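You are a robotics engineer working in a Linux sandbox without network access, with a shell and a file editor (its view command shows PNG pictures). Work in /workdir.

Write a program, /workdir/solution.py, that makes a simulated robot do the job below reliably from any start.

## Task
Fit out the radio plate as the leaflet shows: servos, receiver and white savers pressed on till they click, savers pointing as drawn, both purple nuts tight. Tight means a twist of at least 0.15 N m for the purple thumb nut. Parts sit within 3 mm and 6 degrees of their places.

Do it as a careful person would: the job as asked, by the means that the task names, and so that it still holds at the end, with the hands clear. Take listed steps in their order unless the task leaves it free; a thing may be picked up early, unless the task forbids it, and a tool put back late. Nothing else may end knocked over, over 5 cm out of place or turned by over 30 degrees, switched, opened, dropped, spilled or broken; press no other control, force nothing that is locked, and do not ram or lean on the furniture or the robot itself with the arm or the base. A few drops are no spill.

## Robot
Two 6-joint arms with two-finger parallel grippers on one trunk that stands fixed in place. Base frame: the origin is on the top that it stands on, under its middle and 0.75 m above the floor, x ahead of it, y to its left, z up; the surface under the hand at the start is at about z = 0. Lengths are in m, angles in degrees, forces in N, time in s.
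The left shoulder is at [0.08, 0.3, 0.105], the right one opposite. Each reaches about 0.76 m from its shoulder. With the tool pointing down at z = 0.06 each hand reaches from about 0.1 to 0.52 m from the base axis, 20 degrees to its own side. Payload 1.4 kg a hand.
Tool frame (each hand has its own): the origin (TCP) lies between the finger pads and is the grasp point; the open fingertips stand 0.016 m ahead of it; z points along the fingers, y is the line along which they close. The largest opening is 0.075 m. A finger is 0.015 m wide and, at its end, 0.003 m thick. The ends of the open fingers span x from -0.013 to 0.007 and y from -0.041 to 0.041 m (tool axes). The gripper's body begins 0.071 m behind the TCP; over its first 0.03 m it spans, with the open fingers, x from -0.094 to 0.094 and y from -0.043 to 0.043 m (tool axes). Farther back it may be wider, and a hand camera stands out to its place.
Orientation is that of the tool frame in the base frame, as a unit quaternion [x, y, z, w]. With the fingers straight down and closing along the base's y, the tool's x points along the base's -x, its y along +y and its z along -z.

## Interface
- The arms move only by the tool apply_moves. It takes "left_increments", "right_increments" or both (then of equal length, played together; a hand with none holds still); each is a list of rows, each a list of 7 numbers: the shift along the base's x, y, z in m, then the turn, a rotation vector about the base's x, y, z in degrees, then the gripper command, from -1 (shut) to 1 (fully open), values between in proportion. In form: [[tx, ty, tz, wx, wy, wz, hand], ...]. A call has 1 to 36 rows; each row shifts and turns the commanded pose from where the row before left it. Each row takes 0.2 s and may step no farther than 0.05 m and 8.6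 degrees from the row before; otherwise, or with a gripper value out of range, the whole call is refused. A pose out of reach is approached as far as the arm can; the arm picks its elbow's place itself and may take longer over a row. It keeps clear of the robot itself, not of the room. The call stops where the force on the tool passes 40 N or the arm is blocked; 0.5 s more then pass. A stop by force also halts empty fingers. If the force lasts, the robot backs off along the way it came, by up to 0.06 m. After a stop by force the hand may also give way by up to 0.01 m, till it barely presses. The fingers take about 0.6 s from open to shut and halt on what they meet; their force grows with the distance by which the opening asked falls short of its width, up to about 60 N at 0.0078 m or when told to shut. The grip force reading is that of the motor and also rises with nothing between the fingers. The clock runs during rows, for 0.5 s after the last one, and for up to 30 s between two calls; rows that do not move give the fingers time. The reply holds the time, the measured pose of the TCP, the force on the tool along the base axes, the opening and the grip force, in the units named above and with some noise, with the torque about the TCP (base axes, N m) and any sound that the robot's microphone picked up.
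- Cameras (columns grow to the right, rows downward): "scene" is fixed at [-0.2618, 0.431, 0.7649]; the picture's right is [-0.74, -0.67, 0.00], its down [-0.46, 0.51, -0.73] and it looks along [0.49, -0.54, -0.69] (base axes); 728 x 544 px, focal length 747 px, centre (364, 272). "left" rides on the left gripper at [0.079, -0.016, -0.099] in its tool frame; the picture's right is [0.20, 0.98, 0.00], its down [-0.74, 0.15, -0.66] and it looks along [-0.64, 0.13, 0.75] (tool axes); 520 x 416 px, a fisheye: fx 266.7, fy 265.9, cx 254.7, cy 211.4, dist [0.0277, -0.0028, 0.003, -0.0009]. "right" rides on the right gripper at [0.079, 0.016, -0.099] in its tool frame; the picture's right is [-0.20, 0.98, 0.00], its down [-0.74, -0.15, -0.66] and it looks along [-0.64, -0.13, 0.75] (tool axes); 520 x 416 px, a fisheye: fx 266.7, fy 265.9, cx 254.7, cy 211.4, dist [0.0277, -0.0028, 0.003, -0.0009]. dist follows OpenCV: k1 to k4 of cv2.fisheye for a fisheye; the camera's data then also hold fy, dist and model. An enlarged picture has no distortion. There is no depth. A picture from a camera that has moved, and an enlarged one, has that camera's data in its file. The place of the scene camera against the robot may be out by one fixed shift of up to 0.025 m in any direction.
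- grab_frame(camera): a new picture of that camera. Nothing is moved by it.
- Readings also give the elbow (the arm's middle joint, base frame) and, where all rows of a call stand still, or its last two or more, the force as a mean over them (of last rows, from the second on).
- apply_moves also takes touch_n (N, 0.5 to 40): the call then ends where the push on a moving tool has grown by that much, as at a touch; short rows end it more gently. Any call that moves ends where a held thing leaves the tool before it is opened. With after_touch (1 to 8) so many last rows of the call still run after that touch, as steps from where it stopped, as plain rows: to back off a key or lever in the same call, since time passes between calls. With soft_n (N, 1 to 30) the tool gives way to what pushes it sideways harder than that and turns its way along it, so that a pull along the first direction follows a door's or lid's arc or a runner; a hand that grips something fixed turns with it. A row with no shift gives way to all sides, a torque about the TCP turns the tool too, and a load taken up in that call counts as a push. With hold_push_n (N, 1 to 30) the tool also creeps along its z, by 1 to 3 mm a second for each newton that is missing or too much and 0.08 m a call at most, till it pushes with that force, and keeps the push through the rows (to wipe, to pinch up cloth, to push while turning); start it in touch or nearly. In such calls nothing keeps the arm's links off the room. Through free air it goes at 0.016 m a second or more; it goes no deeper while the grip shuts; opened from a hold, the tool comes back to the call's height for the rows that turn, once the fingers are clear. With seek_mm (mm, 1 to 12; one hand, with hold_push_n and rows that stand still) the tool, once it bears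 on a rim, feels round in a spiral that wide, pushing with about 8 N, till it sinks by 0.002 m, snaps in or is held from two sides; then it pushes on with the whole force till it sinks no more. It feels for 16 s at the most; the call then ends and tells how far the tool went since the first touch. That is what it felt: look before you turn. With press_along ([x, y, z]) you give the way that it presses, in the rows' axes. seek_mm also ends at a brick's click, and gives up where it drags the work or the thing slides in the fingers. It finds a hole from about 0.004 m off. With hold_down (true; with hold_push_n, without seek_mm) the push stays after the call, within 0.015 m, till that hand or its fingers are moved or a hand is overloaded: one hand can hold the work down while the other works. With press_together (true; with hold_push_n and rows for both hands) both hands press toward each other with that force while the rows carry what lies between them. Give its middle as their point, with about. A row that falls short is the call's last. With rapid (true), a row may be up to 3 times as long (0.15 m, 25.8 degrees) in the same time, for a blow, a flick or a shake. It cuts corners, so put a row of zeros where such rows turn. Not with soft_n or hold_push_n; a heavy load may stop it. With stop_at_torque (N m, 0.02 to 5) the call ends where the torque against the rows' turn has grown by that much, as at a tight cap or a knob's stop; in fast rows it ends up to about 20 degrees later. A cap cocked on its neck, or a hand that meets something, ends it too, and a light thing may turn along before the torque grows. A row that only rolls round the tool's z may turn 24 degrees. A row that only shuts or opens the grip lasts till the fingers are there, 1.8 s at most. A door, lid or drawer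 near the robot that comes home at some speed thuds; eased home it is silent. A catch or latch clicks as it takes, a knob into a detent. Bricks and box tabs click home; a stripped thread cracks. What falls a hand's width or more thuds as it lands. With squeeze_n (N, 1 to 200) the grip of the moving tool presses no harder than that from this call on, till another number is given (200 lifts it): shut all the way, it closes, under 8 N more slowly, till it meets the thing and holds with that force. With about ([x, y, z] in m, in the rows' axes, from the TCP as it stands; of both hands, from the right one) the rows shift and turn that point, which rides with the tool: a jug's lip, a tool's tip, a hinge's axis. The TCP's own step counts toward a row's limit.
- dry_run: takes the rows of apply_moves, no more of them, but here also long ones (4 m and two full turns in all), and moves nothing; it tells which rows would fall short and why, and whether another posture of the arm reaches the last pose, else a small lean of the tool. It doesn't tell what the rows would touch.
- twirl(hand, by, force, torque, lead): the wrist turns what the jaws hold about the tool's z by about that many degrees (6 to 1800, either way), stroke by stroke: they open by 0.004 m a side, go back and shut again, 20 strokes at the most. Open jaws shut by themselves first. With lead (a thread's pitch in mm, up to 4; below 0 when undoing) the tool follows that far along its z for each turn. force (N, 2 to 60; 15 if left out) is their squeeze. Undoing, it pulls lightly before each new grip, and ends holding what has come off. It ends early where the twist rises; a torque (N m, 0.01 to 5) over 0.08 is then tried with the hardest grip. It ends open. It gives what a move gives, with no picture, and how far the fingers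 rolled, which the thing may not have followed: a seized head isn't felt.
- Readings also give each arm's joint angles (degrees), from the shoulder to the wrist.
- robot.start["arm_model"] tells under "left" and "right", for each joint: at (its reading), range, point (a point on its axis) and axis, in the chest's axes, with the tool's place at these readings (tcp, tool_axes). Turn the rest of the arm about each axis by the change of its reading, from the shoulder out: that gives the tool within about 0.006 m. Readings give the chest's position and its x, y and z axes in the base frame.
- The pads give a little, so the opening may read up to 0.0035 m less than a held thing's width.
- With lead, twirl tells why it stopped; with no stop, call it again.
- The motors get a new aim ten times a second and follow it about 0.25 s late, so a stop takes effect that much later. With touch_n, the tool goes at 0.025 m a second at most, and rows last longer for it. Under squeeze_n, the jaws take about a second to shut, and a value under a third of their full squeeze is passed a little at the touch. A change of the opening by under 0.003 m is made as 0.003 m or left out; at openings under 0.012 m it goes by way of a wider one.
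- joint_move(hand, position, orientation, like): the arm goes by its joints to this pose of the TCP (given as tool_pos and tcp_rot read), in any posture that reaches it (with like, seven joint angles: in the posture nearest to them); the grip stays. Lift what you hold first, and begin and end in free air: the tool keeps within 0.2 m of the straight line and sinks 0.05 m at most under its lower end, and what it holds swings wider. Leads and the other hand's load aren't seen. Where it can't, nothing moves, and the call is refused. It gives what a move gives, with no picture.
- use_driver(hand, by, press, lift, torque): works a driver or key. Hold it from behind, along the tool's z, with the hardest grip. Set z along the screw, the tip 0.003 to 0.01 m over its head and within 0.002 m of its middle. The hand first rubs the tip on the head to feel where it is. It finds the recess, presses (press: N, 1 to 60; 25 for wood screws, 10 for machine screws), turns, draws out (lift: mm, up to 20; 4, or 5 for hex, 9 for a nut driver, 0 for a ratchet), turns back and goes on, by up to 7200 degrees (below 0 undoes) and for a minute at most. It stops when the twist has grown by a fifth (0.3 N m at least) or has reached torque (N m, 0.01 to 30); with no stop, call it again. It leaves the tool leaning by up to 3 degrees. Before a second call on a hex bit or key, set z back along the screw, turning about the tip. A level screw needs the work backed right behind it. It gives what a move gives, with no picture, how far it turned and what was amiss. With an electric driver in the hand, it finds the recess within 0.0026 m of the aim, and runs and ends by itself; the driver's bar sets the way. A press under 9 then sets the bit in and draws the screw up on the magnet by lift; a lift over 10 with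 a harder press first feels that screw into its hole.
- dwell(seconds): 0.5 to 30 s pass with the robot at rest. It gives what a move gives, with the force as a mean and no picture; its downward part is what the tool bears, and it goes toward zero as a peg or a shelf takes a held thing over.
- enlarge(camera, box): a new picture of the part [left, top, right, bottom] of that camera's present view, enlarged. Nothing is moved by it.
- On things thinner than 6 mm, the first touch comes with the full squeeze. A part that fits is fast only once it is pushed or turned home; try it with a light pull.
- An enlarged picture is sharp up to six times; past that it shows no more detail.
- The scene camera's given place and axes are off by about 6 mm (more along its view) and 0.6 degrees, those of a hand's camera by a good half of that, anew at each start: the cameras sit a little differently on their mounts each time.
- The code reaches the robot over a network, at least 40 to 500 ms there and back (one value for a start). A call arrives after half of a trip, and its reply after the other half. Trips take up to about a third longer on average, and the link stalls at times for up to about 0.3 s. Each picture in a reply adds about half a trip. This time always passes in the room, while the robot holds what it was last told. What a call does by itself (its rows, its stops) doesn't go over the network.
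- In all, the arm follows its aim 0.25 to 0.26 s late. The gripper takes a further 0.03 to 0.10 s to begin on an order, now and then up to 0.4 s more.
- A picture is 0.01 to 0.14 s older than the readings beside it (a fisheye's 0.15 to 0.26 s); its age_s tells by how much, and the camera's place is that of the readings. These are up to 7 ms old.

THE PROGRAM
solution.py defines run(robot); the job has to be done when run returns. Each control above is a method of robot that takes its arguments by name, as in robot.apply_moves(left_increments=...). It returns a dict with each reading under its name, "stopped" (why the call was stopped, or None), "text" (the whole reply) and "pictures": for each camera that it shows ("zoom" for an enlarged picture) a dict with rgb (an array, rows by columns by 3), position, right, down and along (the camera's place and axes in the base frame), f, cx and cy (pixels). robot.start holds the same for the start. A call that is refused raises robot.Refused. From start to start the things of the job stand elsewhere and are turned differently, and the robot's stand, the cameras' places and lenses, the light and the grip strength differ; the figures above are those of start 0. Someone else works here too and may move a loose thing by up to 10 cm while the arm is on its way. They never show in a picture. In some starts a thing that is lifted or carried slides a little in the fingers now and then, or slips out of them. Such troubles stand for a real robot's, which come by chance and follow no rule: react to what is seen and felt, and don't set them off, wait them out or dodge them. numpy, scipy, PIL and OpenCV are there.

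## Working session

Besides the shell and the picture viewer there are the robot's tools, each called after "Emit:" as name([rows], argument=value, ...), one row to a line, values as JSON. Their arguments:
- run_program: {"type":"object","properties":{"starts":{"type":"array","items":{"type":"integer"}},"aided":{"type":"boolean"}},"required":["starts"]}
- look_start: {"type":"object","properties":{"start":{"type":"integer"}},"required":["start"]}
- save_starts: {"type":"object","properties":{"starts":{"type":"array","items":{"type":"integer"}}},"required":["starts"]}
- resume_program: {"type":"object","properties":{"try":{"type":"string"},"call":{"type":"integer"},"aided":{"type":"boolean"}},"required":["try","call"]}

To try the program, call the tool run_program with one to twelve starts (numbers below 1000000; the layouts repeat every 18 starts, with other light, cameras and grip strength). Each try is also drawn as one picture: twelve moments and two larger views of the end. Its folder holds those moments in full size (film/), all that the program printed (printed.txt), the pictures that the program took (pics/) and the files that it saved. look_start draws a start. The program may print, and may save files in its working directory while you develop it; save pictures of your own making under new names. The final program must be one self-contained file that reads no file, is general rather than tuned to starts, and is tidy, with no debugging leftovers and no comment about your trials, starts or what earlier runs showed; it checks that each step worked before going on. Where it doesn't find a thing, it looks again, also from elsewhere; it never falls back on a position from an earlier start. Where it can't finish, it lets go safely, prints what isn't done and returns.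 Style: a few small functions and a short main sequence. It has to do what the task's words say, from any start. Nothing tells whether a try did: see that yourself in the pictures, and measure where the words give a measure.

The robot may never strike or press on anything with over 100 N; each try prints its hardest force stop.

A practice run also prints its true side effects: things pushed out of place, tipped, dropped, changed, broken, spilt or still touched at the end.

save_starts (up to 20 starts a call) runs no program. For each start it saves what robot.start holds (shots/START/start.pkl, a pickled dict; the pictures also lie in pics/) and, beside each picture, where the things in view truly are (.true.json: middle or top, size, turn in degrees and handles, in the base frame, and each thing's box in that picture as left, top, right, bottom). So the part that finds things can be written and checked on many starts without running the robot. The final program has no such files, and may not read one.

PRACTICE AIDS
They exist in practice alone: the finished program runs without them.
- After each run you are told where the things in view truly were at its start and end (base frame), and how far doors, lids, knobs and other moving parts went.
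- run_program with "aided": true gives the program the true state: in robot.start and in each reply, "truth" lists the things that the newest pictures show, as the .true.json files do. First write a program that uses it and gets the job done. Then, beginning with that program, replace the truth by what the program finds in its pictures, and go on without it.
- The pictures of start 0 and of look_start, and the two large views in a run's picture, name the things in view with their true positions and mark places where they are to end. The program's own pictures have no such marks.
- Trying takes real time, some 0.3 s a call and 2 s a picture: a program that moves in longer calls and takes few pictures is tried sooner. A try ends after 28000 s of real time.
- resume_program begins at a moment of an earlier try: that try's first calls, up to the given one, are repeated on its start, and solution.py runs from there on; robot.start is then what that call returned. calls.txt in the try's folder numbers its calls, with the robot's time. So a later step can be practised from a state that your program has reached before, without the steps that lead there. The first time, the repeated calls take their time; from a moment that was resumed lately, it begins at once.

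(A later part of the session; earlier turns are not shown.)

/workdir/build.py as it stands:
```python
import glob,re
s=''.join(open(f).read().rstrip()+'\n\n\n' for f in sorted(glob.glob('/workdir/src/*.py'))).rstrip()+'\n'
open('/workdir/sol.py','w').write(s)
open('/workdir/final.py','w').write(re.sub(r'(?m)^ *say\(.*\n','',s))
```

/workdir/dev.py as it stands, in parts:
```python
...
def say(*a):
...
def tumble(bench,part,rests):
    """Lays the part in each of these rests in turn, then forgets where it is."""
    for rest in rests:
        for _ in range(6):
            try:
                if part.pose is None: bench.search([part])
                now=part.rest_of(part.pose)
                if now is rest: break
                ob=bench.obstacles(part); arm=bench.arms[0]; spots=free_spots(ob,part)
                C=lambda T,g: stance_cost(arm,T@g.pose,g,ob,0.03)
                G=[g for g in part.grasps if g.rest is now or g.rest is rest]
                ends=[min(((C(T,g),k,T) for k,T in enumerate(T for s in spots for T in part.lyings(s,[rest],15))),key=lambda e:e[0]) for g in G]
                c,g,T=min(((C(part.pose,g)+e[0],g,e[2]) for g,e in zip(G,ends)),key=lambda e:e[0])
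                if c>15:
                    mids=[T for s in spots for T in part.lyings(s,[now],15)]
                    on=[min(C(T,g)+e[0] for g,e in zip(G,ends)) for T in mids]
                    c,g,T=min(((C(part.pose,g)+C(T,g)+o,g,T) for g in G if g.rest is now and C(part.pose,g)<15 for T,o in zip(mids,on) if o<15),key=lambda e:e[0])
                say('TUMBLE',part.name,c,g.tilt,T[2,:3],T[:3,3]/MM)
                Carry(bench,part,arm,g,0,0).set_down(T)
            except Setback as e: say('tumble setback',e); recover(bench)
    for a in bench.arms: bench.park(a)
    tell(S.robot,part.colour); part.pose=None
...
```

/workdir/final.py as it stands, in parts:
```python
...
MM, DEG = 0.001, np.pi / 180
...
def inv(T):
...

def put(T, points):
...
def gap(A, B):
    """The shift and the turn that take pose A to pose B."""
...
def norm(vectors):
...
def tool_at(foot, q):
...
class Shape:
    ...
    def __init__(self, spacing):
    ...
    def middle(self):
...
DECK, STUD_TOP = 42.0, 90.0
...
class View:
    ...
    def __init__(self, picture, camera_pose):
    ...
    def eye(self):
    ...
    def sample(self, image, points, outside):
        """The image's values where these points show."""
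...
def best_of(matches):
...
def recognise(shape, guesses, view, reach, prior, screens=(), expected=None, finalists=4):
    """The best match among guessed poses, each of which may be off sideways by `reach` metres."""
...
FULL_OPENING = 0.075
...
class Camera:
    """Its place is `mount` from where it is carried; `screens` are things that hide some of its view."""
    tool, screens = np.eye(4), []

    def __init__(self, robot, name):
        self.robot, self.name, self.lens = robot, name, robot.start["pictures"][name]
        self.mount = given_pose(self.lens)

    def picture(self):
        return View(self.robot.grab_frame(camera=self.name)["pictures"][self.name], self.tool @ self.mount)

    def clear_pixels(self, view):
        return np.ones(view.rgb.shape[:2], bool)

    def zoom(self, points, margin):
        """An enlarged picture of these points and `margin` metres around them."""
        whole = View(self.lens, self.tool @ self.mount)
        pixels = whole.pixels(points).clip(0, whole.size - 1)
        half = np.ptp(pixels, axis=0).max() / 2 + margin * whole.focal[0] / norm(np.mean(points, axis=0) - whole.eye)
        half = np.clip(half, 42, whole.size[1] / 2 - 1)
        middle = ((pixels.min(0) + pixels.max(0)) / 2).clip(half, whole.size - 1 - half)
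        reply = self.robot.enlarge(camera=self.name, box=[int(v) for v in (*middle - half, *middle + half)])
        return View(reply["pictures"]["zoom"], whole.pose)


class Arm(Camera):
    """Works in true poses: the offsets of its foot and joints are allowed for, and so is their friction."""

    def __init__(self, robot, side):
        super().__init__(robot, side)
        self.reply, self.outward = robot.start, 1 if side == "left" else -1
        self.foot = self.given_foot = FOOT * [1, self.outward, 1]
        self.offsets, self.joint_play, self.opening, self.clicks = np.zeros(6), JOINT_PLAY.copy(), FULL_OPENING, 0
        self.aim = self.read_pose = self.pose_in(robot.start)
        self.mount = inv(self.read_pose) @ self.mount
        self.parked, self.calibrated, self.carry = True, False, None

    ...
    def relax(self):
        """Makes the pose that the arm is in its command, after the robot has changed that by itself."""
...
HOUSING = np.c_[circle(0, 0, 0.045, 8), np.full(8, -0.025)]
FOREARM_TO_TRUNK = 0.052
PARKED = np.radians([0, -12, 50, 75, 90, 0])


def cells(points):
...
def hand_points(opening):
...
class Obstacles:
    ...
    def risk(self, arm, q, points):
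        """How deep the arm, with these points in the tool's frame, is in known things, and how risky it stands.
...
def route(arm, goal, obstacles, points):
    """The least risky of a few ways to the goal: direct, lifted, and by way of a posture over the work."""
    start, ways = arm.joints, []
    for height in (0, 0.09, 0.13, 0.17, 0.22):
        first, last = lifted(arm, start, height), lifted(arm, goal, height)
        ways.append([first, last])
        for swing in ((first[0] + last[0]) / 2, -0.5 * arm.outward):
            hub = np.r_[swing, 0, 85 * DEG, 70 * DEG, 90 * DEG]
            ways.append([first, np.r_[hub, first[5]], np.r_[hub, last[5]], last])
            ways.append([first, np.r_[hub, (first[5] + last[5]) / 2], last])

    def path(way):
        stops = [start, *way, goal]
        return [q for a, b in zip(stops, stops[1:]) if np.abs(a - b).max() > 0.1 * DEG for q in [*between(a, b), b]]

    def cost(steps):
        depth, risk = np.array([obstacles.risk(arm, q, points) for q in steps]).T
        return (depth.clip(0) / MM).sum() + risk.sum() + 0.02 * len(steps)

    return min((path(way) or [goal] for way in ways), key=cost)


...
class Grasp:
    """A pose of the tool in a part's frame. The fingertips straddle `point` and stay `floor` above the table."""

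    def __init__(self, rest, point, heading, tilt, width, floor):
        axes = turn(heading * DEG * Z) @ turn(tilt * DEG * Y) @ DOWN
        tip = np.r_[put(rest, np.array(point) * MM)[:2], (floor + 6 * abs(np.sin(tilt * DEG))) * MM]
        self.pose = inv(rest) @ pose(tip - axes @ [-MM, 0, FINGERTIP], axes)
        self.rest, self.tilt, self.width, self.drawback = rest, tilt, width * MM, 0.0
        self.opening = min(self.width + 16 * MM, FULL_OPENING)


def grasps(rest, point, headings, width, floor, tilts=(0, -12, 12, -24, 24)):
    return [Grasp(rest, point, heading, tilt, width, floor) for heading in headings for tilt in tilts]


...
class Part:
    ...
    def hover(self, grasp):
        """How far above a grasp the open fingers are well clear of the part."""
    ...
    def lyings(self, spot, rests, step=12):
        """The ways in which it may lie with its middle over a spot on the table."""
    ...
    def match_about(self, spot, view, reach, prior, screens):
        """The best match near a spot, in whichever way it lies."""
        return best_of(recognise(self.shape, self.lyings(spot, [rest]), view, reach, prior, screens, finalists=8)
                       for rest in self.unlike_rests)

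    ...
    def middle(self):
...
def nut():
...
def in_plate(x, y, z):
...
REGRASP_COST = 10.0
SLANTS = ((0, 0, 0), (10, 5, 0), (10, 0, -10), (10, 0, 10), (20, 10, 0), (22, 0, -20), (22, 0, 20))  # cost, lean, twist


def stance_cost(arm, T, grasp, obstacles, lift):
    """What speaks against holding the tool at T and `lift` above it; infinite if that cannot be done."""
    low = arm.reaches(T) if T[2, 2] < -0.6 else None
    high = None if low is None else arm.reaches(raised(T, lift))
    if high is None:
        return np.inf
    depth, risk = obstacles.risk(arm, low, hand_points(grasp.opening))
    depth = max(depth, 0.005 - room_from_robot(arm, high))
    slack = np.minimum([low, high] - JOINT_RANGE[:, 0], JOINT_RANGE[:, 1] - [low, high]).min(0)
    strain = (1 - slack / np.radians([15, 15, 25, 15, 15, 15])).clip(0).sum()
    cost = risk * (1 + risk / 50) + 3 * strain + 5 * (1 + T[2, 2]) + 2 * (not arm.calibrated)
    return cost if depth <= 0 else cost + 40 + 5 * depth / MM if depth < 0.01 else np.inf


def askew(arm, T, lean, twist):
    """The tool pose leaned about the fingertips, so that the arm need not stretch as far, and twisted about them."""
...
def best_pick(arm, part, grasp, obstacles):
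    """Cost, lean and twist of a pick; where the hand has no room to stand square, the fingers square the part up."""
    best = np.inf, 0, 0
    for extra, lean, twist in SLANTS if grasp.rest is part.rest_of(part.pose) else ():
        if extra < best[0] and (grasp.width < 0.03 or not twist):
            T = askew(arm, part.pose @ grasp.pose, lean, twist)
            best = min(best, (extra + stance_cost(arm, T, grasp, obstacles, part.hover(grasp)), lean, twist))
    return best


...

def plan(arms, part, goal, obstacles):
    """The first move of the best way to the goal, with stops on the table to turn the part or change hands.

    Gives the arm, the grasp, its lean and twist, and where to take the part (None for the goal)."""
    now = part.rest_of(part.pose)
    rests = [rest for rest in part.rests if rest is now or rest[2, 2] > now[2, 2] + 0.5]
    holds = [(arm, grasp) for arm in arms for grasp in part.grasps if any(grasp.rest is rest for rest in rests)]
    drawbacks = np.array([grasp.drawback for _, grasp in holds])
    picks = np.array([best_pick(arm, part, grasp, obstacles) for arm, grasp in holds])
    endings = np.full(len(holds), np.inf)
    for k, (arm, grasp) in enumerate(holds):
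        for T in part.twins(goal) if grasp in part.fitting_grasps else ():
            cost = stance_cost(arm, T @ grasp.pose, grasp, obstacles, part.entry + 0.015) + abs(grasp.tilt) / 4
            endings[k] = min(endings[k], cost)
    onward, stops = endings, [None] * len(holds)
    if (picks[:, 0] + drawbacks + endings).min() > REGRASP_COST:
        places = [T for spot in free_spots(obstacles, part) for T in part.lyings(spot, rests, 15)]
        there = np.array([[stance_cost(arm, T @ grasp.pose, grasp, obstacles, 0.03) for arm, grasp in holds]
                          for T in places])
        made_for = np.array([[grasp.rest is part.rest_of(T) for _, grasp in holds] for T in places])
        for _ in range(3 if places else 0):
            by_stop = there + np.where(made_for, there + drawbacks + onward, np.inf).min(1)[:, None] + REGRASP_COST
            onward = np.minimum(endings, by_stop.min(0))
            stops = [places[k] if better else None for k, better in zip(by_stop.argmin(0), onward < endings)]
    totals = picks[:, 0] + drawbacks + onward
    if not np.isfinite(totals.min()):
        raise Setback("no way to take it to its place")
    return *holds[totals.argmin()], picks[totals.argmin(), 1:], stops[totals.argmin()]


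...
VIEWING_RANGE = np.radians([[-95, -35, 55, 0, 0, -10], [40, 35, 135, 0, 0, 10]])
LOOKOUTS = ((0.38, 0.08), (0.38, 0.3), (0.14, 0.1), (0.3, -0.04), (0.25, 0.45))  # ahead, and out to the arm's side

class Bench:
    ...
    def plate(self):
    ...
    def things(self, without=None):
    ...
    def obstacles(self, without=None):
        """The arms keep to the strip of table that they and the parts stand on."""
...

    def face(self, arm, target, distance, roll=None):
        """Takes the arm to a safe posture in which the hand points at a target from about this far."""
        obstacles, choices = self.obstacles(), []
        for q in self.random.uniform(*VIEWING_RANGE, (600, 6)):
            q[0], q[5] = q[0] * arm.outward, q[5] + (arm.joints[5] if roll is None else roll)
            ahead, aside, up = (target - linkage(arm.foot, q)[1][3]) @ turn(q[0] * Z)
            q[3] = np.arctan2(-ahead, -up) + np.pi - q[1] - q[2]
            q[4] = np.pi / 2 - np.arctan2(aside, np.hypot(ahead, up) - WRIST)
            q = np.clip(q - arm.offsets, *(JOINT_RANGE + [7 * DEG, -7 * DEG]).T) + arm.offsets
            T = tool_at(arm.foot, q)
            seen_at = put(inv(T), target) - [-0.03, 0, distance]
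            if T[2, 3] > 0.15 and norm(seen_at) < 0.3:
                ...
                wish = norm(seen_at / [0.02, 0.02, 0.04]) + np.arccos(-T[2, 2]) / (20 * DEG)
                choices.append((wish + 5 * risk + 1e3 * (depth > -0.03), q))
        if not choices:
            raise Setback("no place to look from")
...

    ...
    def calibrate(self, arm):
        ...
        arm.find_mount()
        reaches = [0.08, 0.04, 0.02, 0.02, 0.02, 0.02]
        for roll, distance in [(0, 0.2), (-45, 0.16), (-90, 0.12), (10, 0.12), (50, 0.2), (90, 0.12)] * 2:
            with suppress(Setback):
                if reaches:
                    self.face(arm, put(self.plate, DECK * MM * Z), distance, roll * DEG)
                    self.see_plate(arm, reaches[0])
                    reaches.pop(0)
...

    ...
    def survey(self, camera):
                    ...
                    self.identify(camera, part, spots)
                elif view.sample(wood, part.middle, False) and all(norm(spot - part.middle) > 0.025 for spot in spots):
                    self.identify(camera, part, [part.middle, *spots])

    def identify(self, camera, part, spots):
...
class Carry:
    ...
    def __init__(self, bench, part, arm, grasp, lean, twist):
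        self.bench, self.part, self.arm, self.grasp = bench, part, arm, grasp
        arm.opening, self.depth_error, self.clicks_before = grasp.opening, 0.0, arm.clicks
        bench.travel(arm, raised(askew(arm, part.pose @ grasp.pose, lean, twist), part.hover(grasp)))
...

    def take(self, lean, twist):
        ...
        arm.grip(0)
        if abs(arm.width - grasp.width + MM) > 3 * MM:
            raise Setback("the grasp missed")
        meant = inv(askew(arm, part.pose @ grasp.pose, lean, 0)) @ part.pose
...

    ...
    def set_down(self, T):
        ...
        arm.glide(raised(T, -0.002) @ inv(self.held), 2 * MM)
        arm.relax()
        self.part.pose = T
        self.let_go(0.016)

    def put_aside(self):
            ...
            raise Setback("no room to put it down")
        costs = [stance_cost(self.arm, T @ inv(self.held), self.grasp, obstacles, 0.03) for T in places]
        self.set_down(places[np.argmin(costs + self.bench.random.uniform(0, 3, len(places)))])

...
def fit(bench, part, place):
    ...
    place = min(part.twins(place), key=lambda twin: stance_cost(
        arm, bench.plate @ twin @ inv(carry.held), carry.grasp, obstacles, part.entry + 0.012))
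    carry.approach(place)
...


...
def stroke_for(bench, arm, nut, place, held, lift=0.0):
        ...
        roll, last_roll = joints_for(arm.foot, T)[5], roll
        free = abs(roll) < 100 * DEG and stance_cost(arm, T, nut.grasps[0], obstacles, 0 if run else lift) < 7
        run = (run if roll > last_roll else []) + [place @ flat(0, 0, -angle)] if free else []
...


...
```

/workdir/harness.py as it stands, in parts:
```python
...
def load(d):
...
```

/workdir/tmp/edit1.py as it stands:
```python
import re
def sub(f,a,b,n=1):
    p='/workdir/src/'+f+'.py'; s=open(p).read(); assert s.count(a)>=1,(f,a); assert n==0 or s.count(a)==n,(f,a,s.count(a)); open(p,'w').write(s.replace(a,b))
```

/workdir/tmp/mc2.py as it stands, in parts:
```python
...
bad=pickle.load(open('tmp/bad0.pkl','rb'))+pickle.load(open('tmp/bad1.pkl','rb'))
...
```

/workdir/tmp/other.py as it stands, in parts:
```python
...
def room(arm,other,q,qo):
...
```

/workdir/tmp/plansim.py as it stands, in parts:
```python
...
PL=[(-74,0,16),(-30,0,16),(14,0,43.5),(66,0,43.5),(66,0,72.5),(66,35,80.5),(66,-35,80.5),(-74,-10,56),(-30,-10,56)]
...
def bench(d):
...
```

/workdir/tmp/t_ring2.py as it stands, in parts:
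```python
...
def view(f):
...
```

```bash
cd /workdir; cp -r src tmp/src_v13; cd tmp; cat > e101.py <<'EOF'
from edit1 import sub
# A travel height
sub('e_room','''FOREARM_TO_TRUNK = 0.052
''','''FOREARM_TO_TRUNK = 0.052
HEADROOM = 0.06  # sideways moves stay this far above the table, since small things may be missing from the map
''')
sub('e_room','for height in (0, 0.09, 0.13, 0.17, 0.22):','for height in (0, 0.085, 0.105, 0.13, 0.17, 0.22):')
sub('e_room','''        return (depth.clip(0) / MM).sum() + risk.sum() + 0.02 * len(steps)
''','''        track = np.array([put(tool_at(arm.foot, q), points) for q in [start, *steps]])
        swept = ((HEADROOM - track[1:, :, 2]).clip(0) * norm(np.diff(track[..., :2], axis=0))).max(1)
        return (depth.clip(0) / MM + risk + swept / 1e-3 + 0.02).sum()
''')
# B finer yaw
sub('f_parts','''        return best_of(recognise(self.shape, self.lyings(spot, [rest]), view, reach, prior, screens, finalists=8)
''','''        step = int(min(0.2 / self.radius, 12))
        return best_of(recognise(self.shape, self.lyings(spot, [rest], step), view, reach, prior, screens, finalists=8)
''')
# C leeway
sub('d_arm','''    """Its place is `mount` from where it is carried; `screens` are things that hide some of its view."""
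    tool, screens = np.eye(4), []
''','''    """Its place is `mount` from where it is carried; `screens` are things that hide some of its view.

    What it sees from afar may seem out of place by `leeway`."""
    tool, screens, leeway = np.eye(4), [], 0.025
''')
sub('d_arm','''allowed for, and so is their friction."""
''','''allowed for, and so is their friction."""
    leeway = 0.045
''')
sub('g_bench','''                elif view.sample(wood, part.middle, False) and all(norm(spot - part.middle) > 0.025 for spot in spots):
''','''                elif view.sample(wood, part.middle, False) and all(
                        norm(spot - part.middle) > camera.leeway for spot in spots):
''')
# D calibration
sub('g_bench','''    def face(self, arm, target, distance, roll=None):
        """Takes the arm to a safe posture in which the hand points at a target from about this far."""''','''    def face(self, arm, target, distance, roll=None, side=0):
        """Takes the arm to a safe posture in which the hand points at a target from about this far, or from a side."""''')
sub('g_bench','''                choices.append((wish + 5''','''                wish += max(0, side * (side * 24 * DEG - q[4] + np.pi / 2)) / (4 * DEG)
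                choices.append((wish + 5''')
sub('g_bench','''        reaches = [0.08, 0.04, 0.02, 0.02, 0.02, 0.02]
        for roll, distance in [(0, 0.2), (-45, 0.16), (-90, 0.12), (10, 0.12), (50, 0.2), (90, 0.12)] * 2:
            with suppress(Setback):
                if reaches:
                    self.face(arm, put(self.plate, DECK * MM * Z), distance, roll * DEG)
''','''        reaches = [0.08, 0.04] + [0.02] * (len(PLATE_VIEWS) - 2)
        for distance, roll, side in PLATE_VIEWS * 2:
            with suppress(Setback):
                if reaches:
                    self.face(arm, put(self.plate, DECK * MM * Z), distance, roll * DEG, side)
''')
sub('g_bench','''LOOKOUTS = ''','''PLATE_VIEWS = ((0.2, 0, 0), (0.16, -45, 0), (0.12, -90, 0), (0.16, -20, 1), (0.16, 20, -1), (0.12, 10, 0),
               (0.2, 50, 0), (0.12, 90, 0))  # distance, roll, side
LOOKOUTS = ''')
# E crowding
sub('f_parts','''def plan(arms''','''def crowding(obstacles, part, T):
    """What speaks against laying a part down so near to other things."""
    return max(0, 0.03 - obstacles.room[cells(put(T, part.shape.hull))].min()) / 0.008


def plan(arms''')
sub('f_parts','''        there = np.array([[stance_cost(arm, T @ grasp.pose, grasp, obstacles, 0.03) for arm, grasp in holds]
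                          for T in places])
''','''        there = np.array([[stance_cost(arm, T @ grasp.pose, grasp.opening, obstacles, 0.03) for arm, grasp in holds]
                          for T in places])
        stopping = np.array([REGRASP_COST + crowding(obstacles, part, T) for T in places])
''')
sub('f_parts','''            by_stop = there + np.where(made_for, there + drawbacks + onward, np.inf).min(1)[:, None] + REGRASP_COST
''','''            by_stop = there + (stopping + np.where(made_for, there + drawbacks + onward, np.inf).min(1))[:, None]
''')
sub('f_parts','''            cost = stance_cost(arm, T @ grasp.pose, grasp, obstacles, part.entry + 0.015) + abs(grasp.tilt) / 4
            endings[k] = min(endings[k], cost)
''','''            cost = stance_cost(arm, T @ grasp.pose, grasp.opening, obstacles, part.entry + 0.015)
            endings[k] = min(endings[k], cost + abs(grasp.tilt) / 4)
''')
sub('i_carry','''        costs = [stance_cost(self.arm, T @ inv(self.held), self.grasp, obstacles, 0.03) for T in places]
''','''        costs = [stance_cost(self.arm, T @ inv(self.held), self.grasp.opening, obstacles, 0.03)
                 + crowding(obstacles, part, T) for T in places]
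''')
sub('i_carry','inv(carry.held), carry.grasp, obstacles','inv(carry.held), carry.grasp.opening, obstacles')
sub('j_nuts','stance_cost(arm, T, nut.grasps[0], obstacles','stance_cost(arm, T, nut.grasps[0].opening, obstacles')
sub('i_carry','''        arm.relax()
        self.part.pose = T
''','''        say('set down', gap(T, arm.tool @ self.held) / U, arm.reply[arm.name + "_contact_force"])
        arm.relax()
        self.part.pose = T
''')
# F fallback picks
sub('f_parts','''    def __init__(self, rest, point, heading, tilt, width, floor):''','''    def __init__(self, rest, point, heading, tilt, width, floor, drawback=0):''')
sub('f_parts','''rest, tilt, width * MM, 0.0
        self.opening = min(self.width + 16 * MM, FULL_OPENING)
''','''rest, tilt, width * MM, drawback
        self.opening = self.opening_for(0)

    def opening_for(self, twist):
        return min(self.width + (16 + 0.3 * abs(twist)) * MM, FULL_OPENING)
''')
sub('f_parts','''    return [Grasp(rest, point, heading, tilt, width, floor) for heading in headings for tilt in tilts]
''','''    """Grasps with these tilts, and steeper ones to fall back on."""
    steeper = [tilt for tilt in (-33, 33, -42, 42) if abs(tilt) > max(tilts)]
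    return [Grasp(rest, point, heading, tilt, width, floor, 8 * (tilt in steeper))
            for heading in headings for tilt in (*tilts, *steeper)]
''')
sub('f_parts','''SLANTS = ((0, 0, 0), (10, 5, 0), (10, 0, -10), (10, 0, 10), (20, 10, 0), (22, 0, -20), (22, 0, 20))  # cost, lean, twist
''','''SLANTS = ((0, 0, 0), (10, 5, 0), (10, 0, -10), (10, 0, 10), (20, 10, 0), (22, 0, -20), (22, 0, 20), (32, 0, -30),
          (32, 0, 30), (42, 0, -40), (42, 0, 40))  # cost, lean, twist
''')
sub('f_parts','def stance_cost(arm, T, grasp, obstacles, lift):','def stance_cost(arm, T, opening, obstacles, lift):')
sub('f_parts','hand_points(grasp.opening))','hand_points(opening))')
sub('f_parts','''    return cost if depth <= 0 else cost + 40 + 5 * depth / MM if depth < 0.01 else np.inf
''','''    return np.inf if depth > 0.01 or risk > 100 else cost + (40 + 5 * depth / MM) * (depth > 0)
''')
sub('f_parts','''        if extra < best[0] and (grasp.width < 0.03 or not twist):
            T = askew(arm, part.pose @ grasp.pose, lean, twist)
            best = min(best, (extra + stance_cost(arm, T, grasp, obstacles, part.hover(grasp)), lean, twist))
''','''        extra += 10 * (twist and grasp.width > 0.03)
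        if extra < best[0] and (grasp.width < 0.042 or not twist):
            T = askew(arm, part.pose @ grasp.pose, lean, twist)
            cost = stance_cost(arm, T, grasp.opening_for(twist), obstacles, part.hover(grasp))
            best = min(best, (extra + cost, lean, twist))
''')
sub('i_carry','= grasp.opening, 0.0, arm.clicks','= grasp.opening_for(twist), 0.0, arm.clicks')
sub('i_carry','''        if abs(arm.width - grasp.width + MM) > 3 * MM:
''','''        if not -4 < (arm.width - grasp.width) / MM < 2 + 0.55 * abs(twist):
''')
EOF
../py e101.py; cd ..; python3 build.py; awk 'length>120' final.py
sed -i 's/T@g.pose,g,ob/T@g.pose,g.opening,ob/' dev.py; sed -i 's/,g,o,/,g.opening,o,/g' tmp/plansim.py tmp/mc2.py
cat > tmp/mc3.py <<'EOF'
import sys; sys.path.insert(0,'/workdir/tmp')
from plansim import *
for run,k,T,c in pickle.load(open('tmp/bad.pkl','rb'))[int(sys.argv[1])::2]:
    b=bench('runs/'+run); b.bare=np.load('tmp/bare_%s.npy'%run)
    for q,pl in zip(b.parts[:k],PL): q.place=in_plate(*pl)
    p=b.parts[k]; p.pose=T; o=b.obstacles(p); t=time.time()
    try:
        arm,g,sl,stop=plan(b.arms,p,b.plate@in_plate(*PL[k]),o); s='%s w%d t%d %s c%.0f'%(arm.name,g.width/MM,g.tilt,sl,best_pick(arm,p,g,o)[0])
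    except Setback as e: s=str(e)
    print(int(run.split('start')[1])%18,p.name,p.middle[:2]/MM,s,'%.0fs'%(time.time()-t),flush=True)
EOF
(./py tmp/mc3.py 0 > tmp/mc0.txt 2>&1 &  ./py tmp/mc3.py 1 > tmp/mc1.txt 2>&1; wait); cat tmp/mc0.txt tmp/mc1.txt
```

```text
4 blue servo [ 77. -53.] left w38 t12 [ 0. 20.] c36 7s
10 orange battery [ 142. -318.] right w29 t42 [ 0. 40.] c105 3s
3 purple nut [ 142. -342.] right w24 t33 [ 0. 20.] c268 1s
3 purple nut [ 139. -303.] right w24 t42 [ 0. 30.] c271 1s
7 yellow bar [ 159. -278.] right w18 t24 [  0. -30.] c34 4s
7 yellow bar [ 157. -285.] right w18 t24 [  0. -20.] c109 4s
15 green receiver [82. 12.] right w36 t33 [0. 0.] c1 3s
5 blue servo [ 154. -315.] right w40 t42 [  0. -10.] c27 7s
5 blue servo [ 154. -315.] right w54 t40 [5. 0.] c43 7s
5 blue servo [ 154. -315.] right w38 t33 [  0. -10.] c29 7s
8 orange battery [ 162. -299.] right w29 t42 [  0. -10.] c16 3s
10 orange battery [ 139. -319.] right w29 t42 [ 0. 40.] c107 3s
3 purple nut [ 154. -319.] right w24 t33 [0. 0.] c40 1s
7 yellow bar [ 157. -319.] right w18 t33 [  0. -40.] c49 4s
7 yellow bar [ 144. -310.] no way to take it to its place 4s
11 yellow bar [ 160. -299.] right w18 t33 [ 0. 40.] c59 4s
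5 blue servo [ 154. -315.] right w54 t40 [0. 0.] c53 8s
5 blue servo [ 154. -315.] right w54 t40 [0. 0.] c67 7s
5 blue servo [ 154. -315.] right w38 t42 [ 0. 40.] c63 7s
```

```bash
cd /workdir && ls && cat solution.py && wc -l src/* final.py && cat dev.py && cat tmp/all18.txt
```

```text
__pycache__
build.py
core.py
dev.py
exp.py
final.py
fitdims.py
harness.py
mont.py
pics
py
refine.py
runs
shapes.py
shots
sol.py
solution.py
src
start0
tmp
vis.py
import sys; sys.path.insert(0,'/workdir')
import dev
def run(robot): dev.go(robot,last=1,limit=1500)
   129 src/a_geometry.py
   140 src/b_shapes.py
   248 src/c_vision.py
   215 src/d_arm.py
   140 src/e_room.py
   249 src/f_parts.py
   303 src/g_bench.py
   188 src/i_carry.py
    88 src/j_nuts.py
    61 src/k_main.py
  1755 final.py
  3516 total
"""Development hooks: logging and overlays."""
import sys,time,os,pickle,traceback; sys.path.insert(0,'/workdir')
import sol
from sol import *
from harness import Log
from PIL import Image
np.set_printoptions(precision=1,suppress=True,linewidth=250)
U=np.r_[[MM]*3,[DEG]*3]
class S: n=0; robot=None; bench=None; step=0; truth={}
def say(*a):
    with open('log.txt','a') as f: print('[%d]'%S.robot.n,*a,file=f)
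sol.say=say; sol.U=U
def overlay(tag,view,items,screens=()):
    img=view.rgb.copy()
    for shape,T in items:
        for u in visible_edges(shape,T,view,screens)[1]: cv2.circle(img,tuple(np.round(u*16).astype(int)),10,(0,255,0),-1,cv2.LINE_AA,4)
    cv2.putText(img,'%d %s'%(S.robot.n,tag),(3,16),0,.55,(255,0,255),2)
    os.makedirs('ov',exist_ok=True); Image.fromarray(img).save('ov/%04d_%s.jpg'%(S.robot.n,tag.split()[0]),quality=85)
best={}
_M=Match.__init__
def M(self,sightings,start,prior,expected=None,screens=(),**k):
    _M(self,sightings,start,prior,expected,screens,**k)
    if 'm' not in best or self.score>best['m'].score: best.update(m=self,s=sightings,screens=screens,n=S.robot.n)
Match.__init__=M
def watch(cls,name,show):
    f=getattr(cls,name)
    def g(*a,**k):
        best.clear(); out=None; t=time.time(); ok=False
        try:
            out=f(*a,**k); ok=True; return out
        finally:
            if 'm' in best:
                m=best['m']; shape,view=best['s'][0]; overlay('%s %.2f'%(name,m.score),view,[(shape,m.pose)],best['screens'])
                if name.startswith('see'):
                    pic={k:v for k,v in S.pic.items() if k!='rgb'}
                    with open('fits.pkl','ab') as f_: pickle.dump(dict(n=S.robot.n,what=name,shape=getattr(shape,'tag','plate'),pic=pic,cam=view.pose,pose=m.pose,score=m.score,plate=a[0].plate,tool=a[1].tool,width=a[1].width),f_)
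                say(name,'score %.2f/%d'%(m.score,m.support),show(out,*a) if ok else 'FAILED','%.1fs'%(time.time()-t))
    setattr(cls,name,g)
watch(Arm,'find_mount',lambda o,arm:arm.mount[:3,3]/MM)
watch(Bench,'match_plate',lambda o,b:b.state[18:]/[MM,MM,DEG])
watch(Bench,'identify',lambda o,b,c,part,s:part.name)
watch(Bench,'see_plate',lambda o,b,arm,*a:(gap(b.plate,o)/U,b.state[18:]/[MM,MM,DEG],arm.offsets/DEG,(arm.foot-arm.given_foot)/MM))
watch(Bench,'see_loose',lambda o,b,arm,part,*a:part.middle/MM)
watch(Bench,'see_held',lambda o,b,arm,part,held:gap(held,o)/U)
watch(Bench,'see_placed',lambda o,*a:'')
_call=Arm.call
PLAIN=('stops so far','left_','right_','chest','t:','right joints','left joints')
def call(self,control,**k):
    if S.robot.n>S.limit: say('CALL LIMIT'); raise Stop()
    r=_call(self,control,**k); extra=[l for l in r['text'].split('\n') if not l.startswith(PLAIN)]
    if extra: say('  >>',control,' | '.join(extra))
    return r
Arm.call=call
def wrap(robot):
    S.robot=Log(robot); return S.robot
def tell(robot,*keys):
    r=robot.grab_frame(camera='scene')
    say('truth',[(t['name'][:9],t['centre'],t['yaw'],t['tilt']) for t in r.get('truth',[]) if t['name'].startswith(keys)])
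_View=View.__init__
def V(self,picture,cam):
    _View(self,picture,cam); S.pic=picture
View.__init__=V
_Part=Part.__init__
def P_(self,name,shape,*a,**k):
    _Part(self,name,shape,*a,**k); shape.tag=name.split()[1]
Part.__init__=P_
_off=Carry.offset
def off(self,place):
    o=_off(self,place); say('OFF',self.part.name[:8],o/U,'F',self.arm.reply[self.arm.name+'_contact_force'],'de %.1f'%(self.depth_error/MM)); return o
Carry.offset=off
_press=Arm.press
def press(self,f):
    T=self.tool; _press(self,f); say('press',f,gap(T,self.tool)/U,self.reply[self.name+'_contact_force'])
Arm.press=press
def mapimg(b,name):
    o=b.obstacles(); img=np.zeros((*GRID_SIZE,3),np.uint8); img[b.bare]=(200,170,110); img[~b.bare]=np.clip(o.unseen[~b.bare,None]*[900,0,0]+60,0,255); img[o.known>0]=(0,0,255)
    Image.fromarray(img[::-1,::-1][60:430,130:800]).save(name)
def checkpoint(tag,b):
    hold=[b.scene,*b.arms]; r=b.scene.robot
    for a in hold: a.robot=None
    pickle.dump(b,open('ck_%s.pkl'%tag,'wb')); say('CHECKPOINT',tag)
    for a in hold: a.robot=r
def restore(robot,run,tag):
    """The bench as saved, with freshly built parts."""
    b=pickle.load(open('/workdir/runs/%s/ck_%s.pkl'%(run,tag),'rb'))
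    for a in [b.scene,*b.arms]: a.robot=robot
    return b
_attempt=sol.attempt
def attempt(bench,name,step,*a):
    if S.step==0 and getattr(S,'resume',None):
        old=restore(S.robot,S.resume[0],S.resume[1])
        for p,q in zip(bench.parts,old.parts): p.pose,p.place,p.turned=q.pose,q.place,getattr(q,'turned',0)
        old.parts=bench.parts; bench.__dict__.update(old.__dict__)
    S.step+=1; S.bench=bench
    if S.step in S.hooks: S.hooks[S.step](bench)
    if getattr(S,'resume',None) and S.step<=S.resume[1]: return
    if S.step>S.last: raise Stop()
    if S.step in S.skip: return
    say('STEP',S.step,'t',max(x.reply['t'] for x in bench.arms)); _attempt(bench,name,step,*a); checkpoint(S.step,bench)
    if S.step==1:
        mapimg(bench,'map.png'); T=S.robot.start.get('truth',[])
        for p in bench.parts:
            if p.pose is None: say('FOUND',p.name,None); continue
            c=[t for t in T if t['name'].startswith(p.colour)]
            if c:
                t=min(c,key=lambda t:norm(p.middle-t['centre'])); say('FOUND',p.name,(p.middle-t['centre'])/MM,'yaw %d'%((np.arctan2(*p.pose[1::-1,1])/DEG-90-t['yaw']+180)%360-180))
sol.attempt=attempt
class Stop(Exception): pass
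def tumble(bench,part,rests):
    """Lays the part in each of these rests in turn, then forgets where it is."""
    for rest in rests:
        for _ in range(6):
            try:
                if part.pose is None: bench.search([part])
                now=part.rest_of(part.pose)
                if now is rest: break
                ob=bench.obstacles(part); arm=bench.arms[0]; spots=free_spots(ob,part)
                C=lambda T,g: stance_cost(arm,T@g.pose,g.opening,ob,0.03)
                G=[g for g in part.grasps if g.rest is now or g.rest is rest]
                ends=[min(((C(T,g),k,T) for k,T in enumerate(T for s in spots for T in part.lyings(s,[rest],15))),key=lambda e:e[0]) for g in G]
                c,g,T=min(((C(part.pose,g)+e[0],g,e[2]) for g,e in zip(G,ends)),key=lambda e:e[0])
                if c>15:
                    mids=[T for s in spots for T in part.lyings(s,[now],15)]
                    on=[min(C(T,g)+e[0] for g,e in zip(G,ends)) for T in mids]
                    c,g,T=min(((C(part.pose,g)+C(T,g)+o,g,T) for g in G if g.rest is now and C(part.pose,g)<15 for T,o in zip(mids,on) if o<15),key=lambda e:e[0])
                say('TUMBLE',part.name,c,g.tilt,T[2,:3],T[:3,3]/MM)
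                Carry(bench,part,arm,g,0,0).set_down(T)
            except Setback as e: say('tumble setback',e); recover(bench)
    for a in bench.arms: bench.park(a)
    tell(S.robot,part.colour); part.pose=None
def go(robot,last=99,resume=None,skip=(),limit=1100,hooks={},fresh=False):
    S.last,S.resume,S.skip,S.limit,S.hooks=last,resume,skip,limit,hooks
    robot=wrap(robot)
    if fresh:
        start=dict(robot.dwell(seconds=.5)); start['pictures']={c:robot.grab_frame(camera=c)['pictures'][c] for c in ('scene','left','right')}; robot.start=start
    try: sol.run(robot)
    except Stop: pass
    except Exception: say(traceback.format_exc()); print(traceback.format_exc()[-600:])
038_start90
038_start73
037_start74
041_start219
041_start220
041_start221
038_start96
041_start223
041_start224
041_start225
041_start208
041_start209
037_start84
041_start229
038_start86
041_start231
041_start214
037_start89
```

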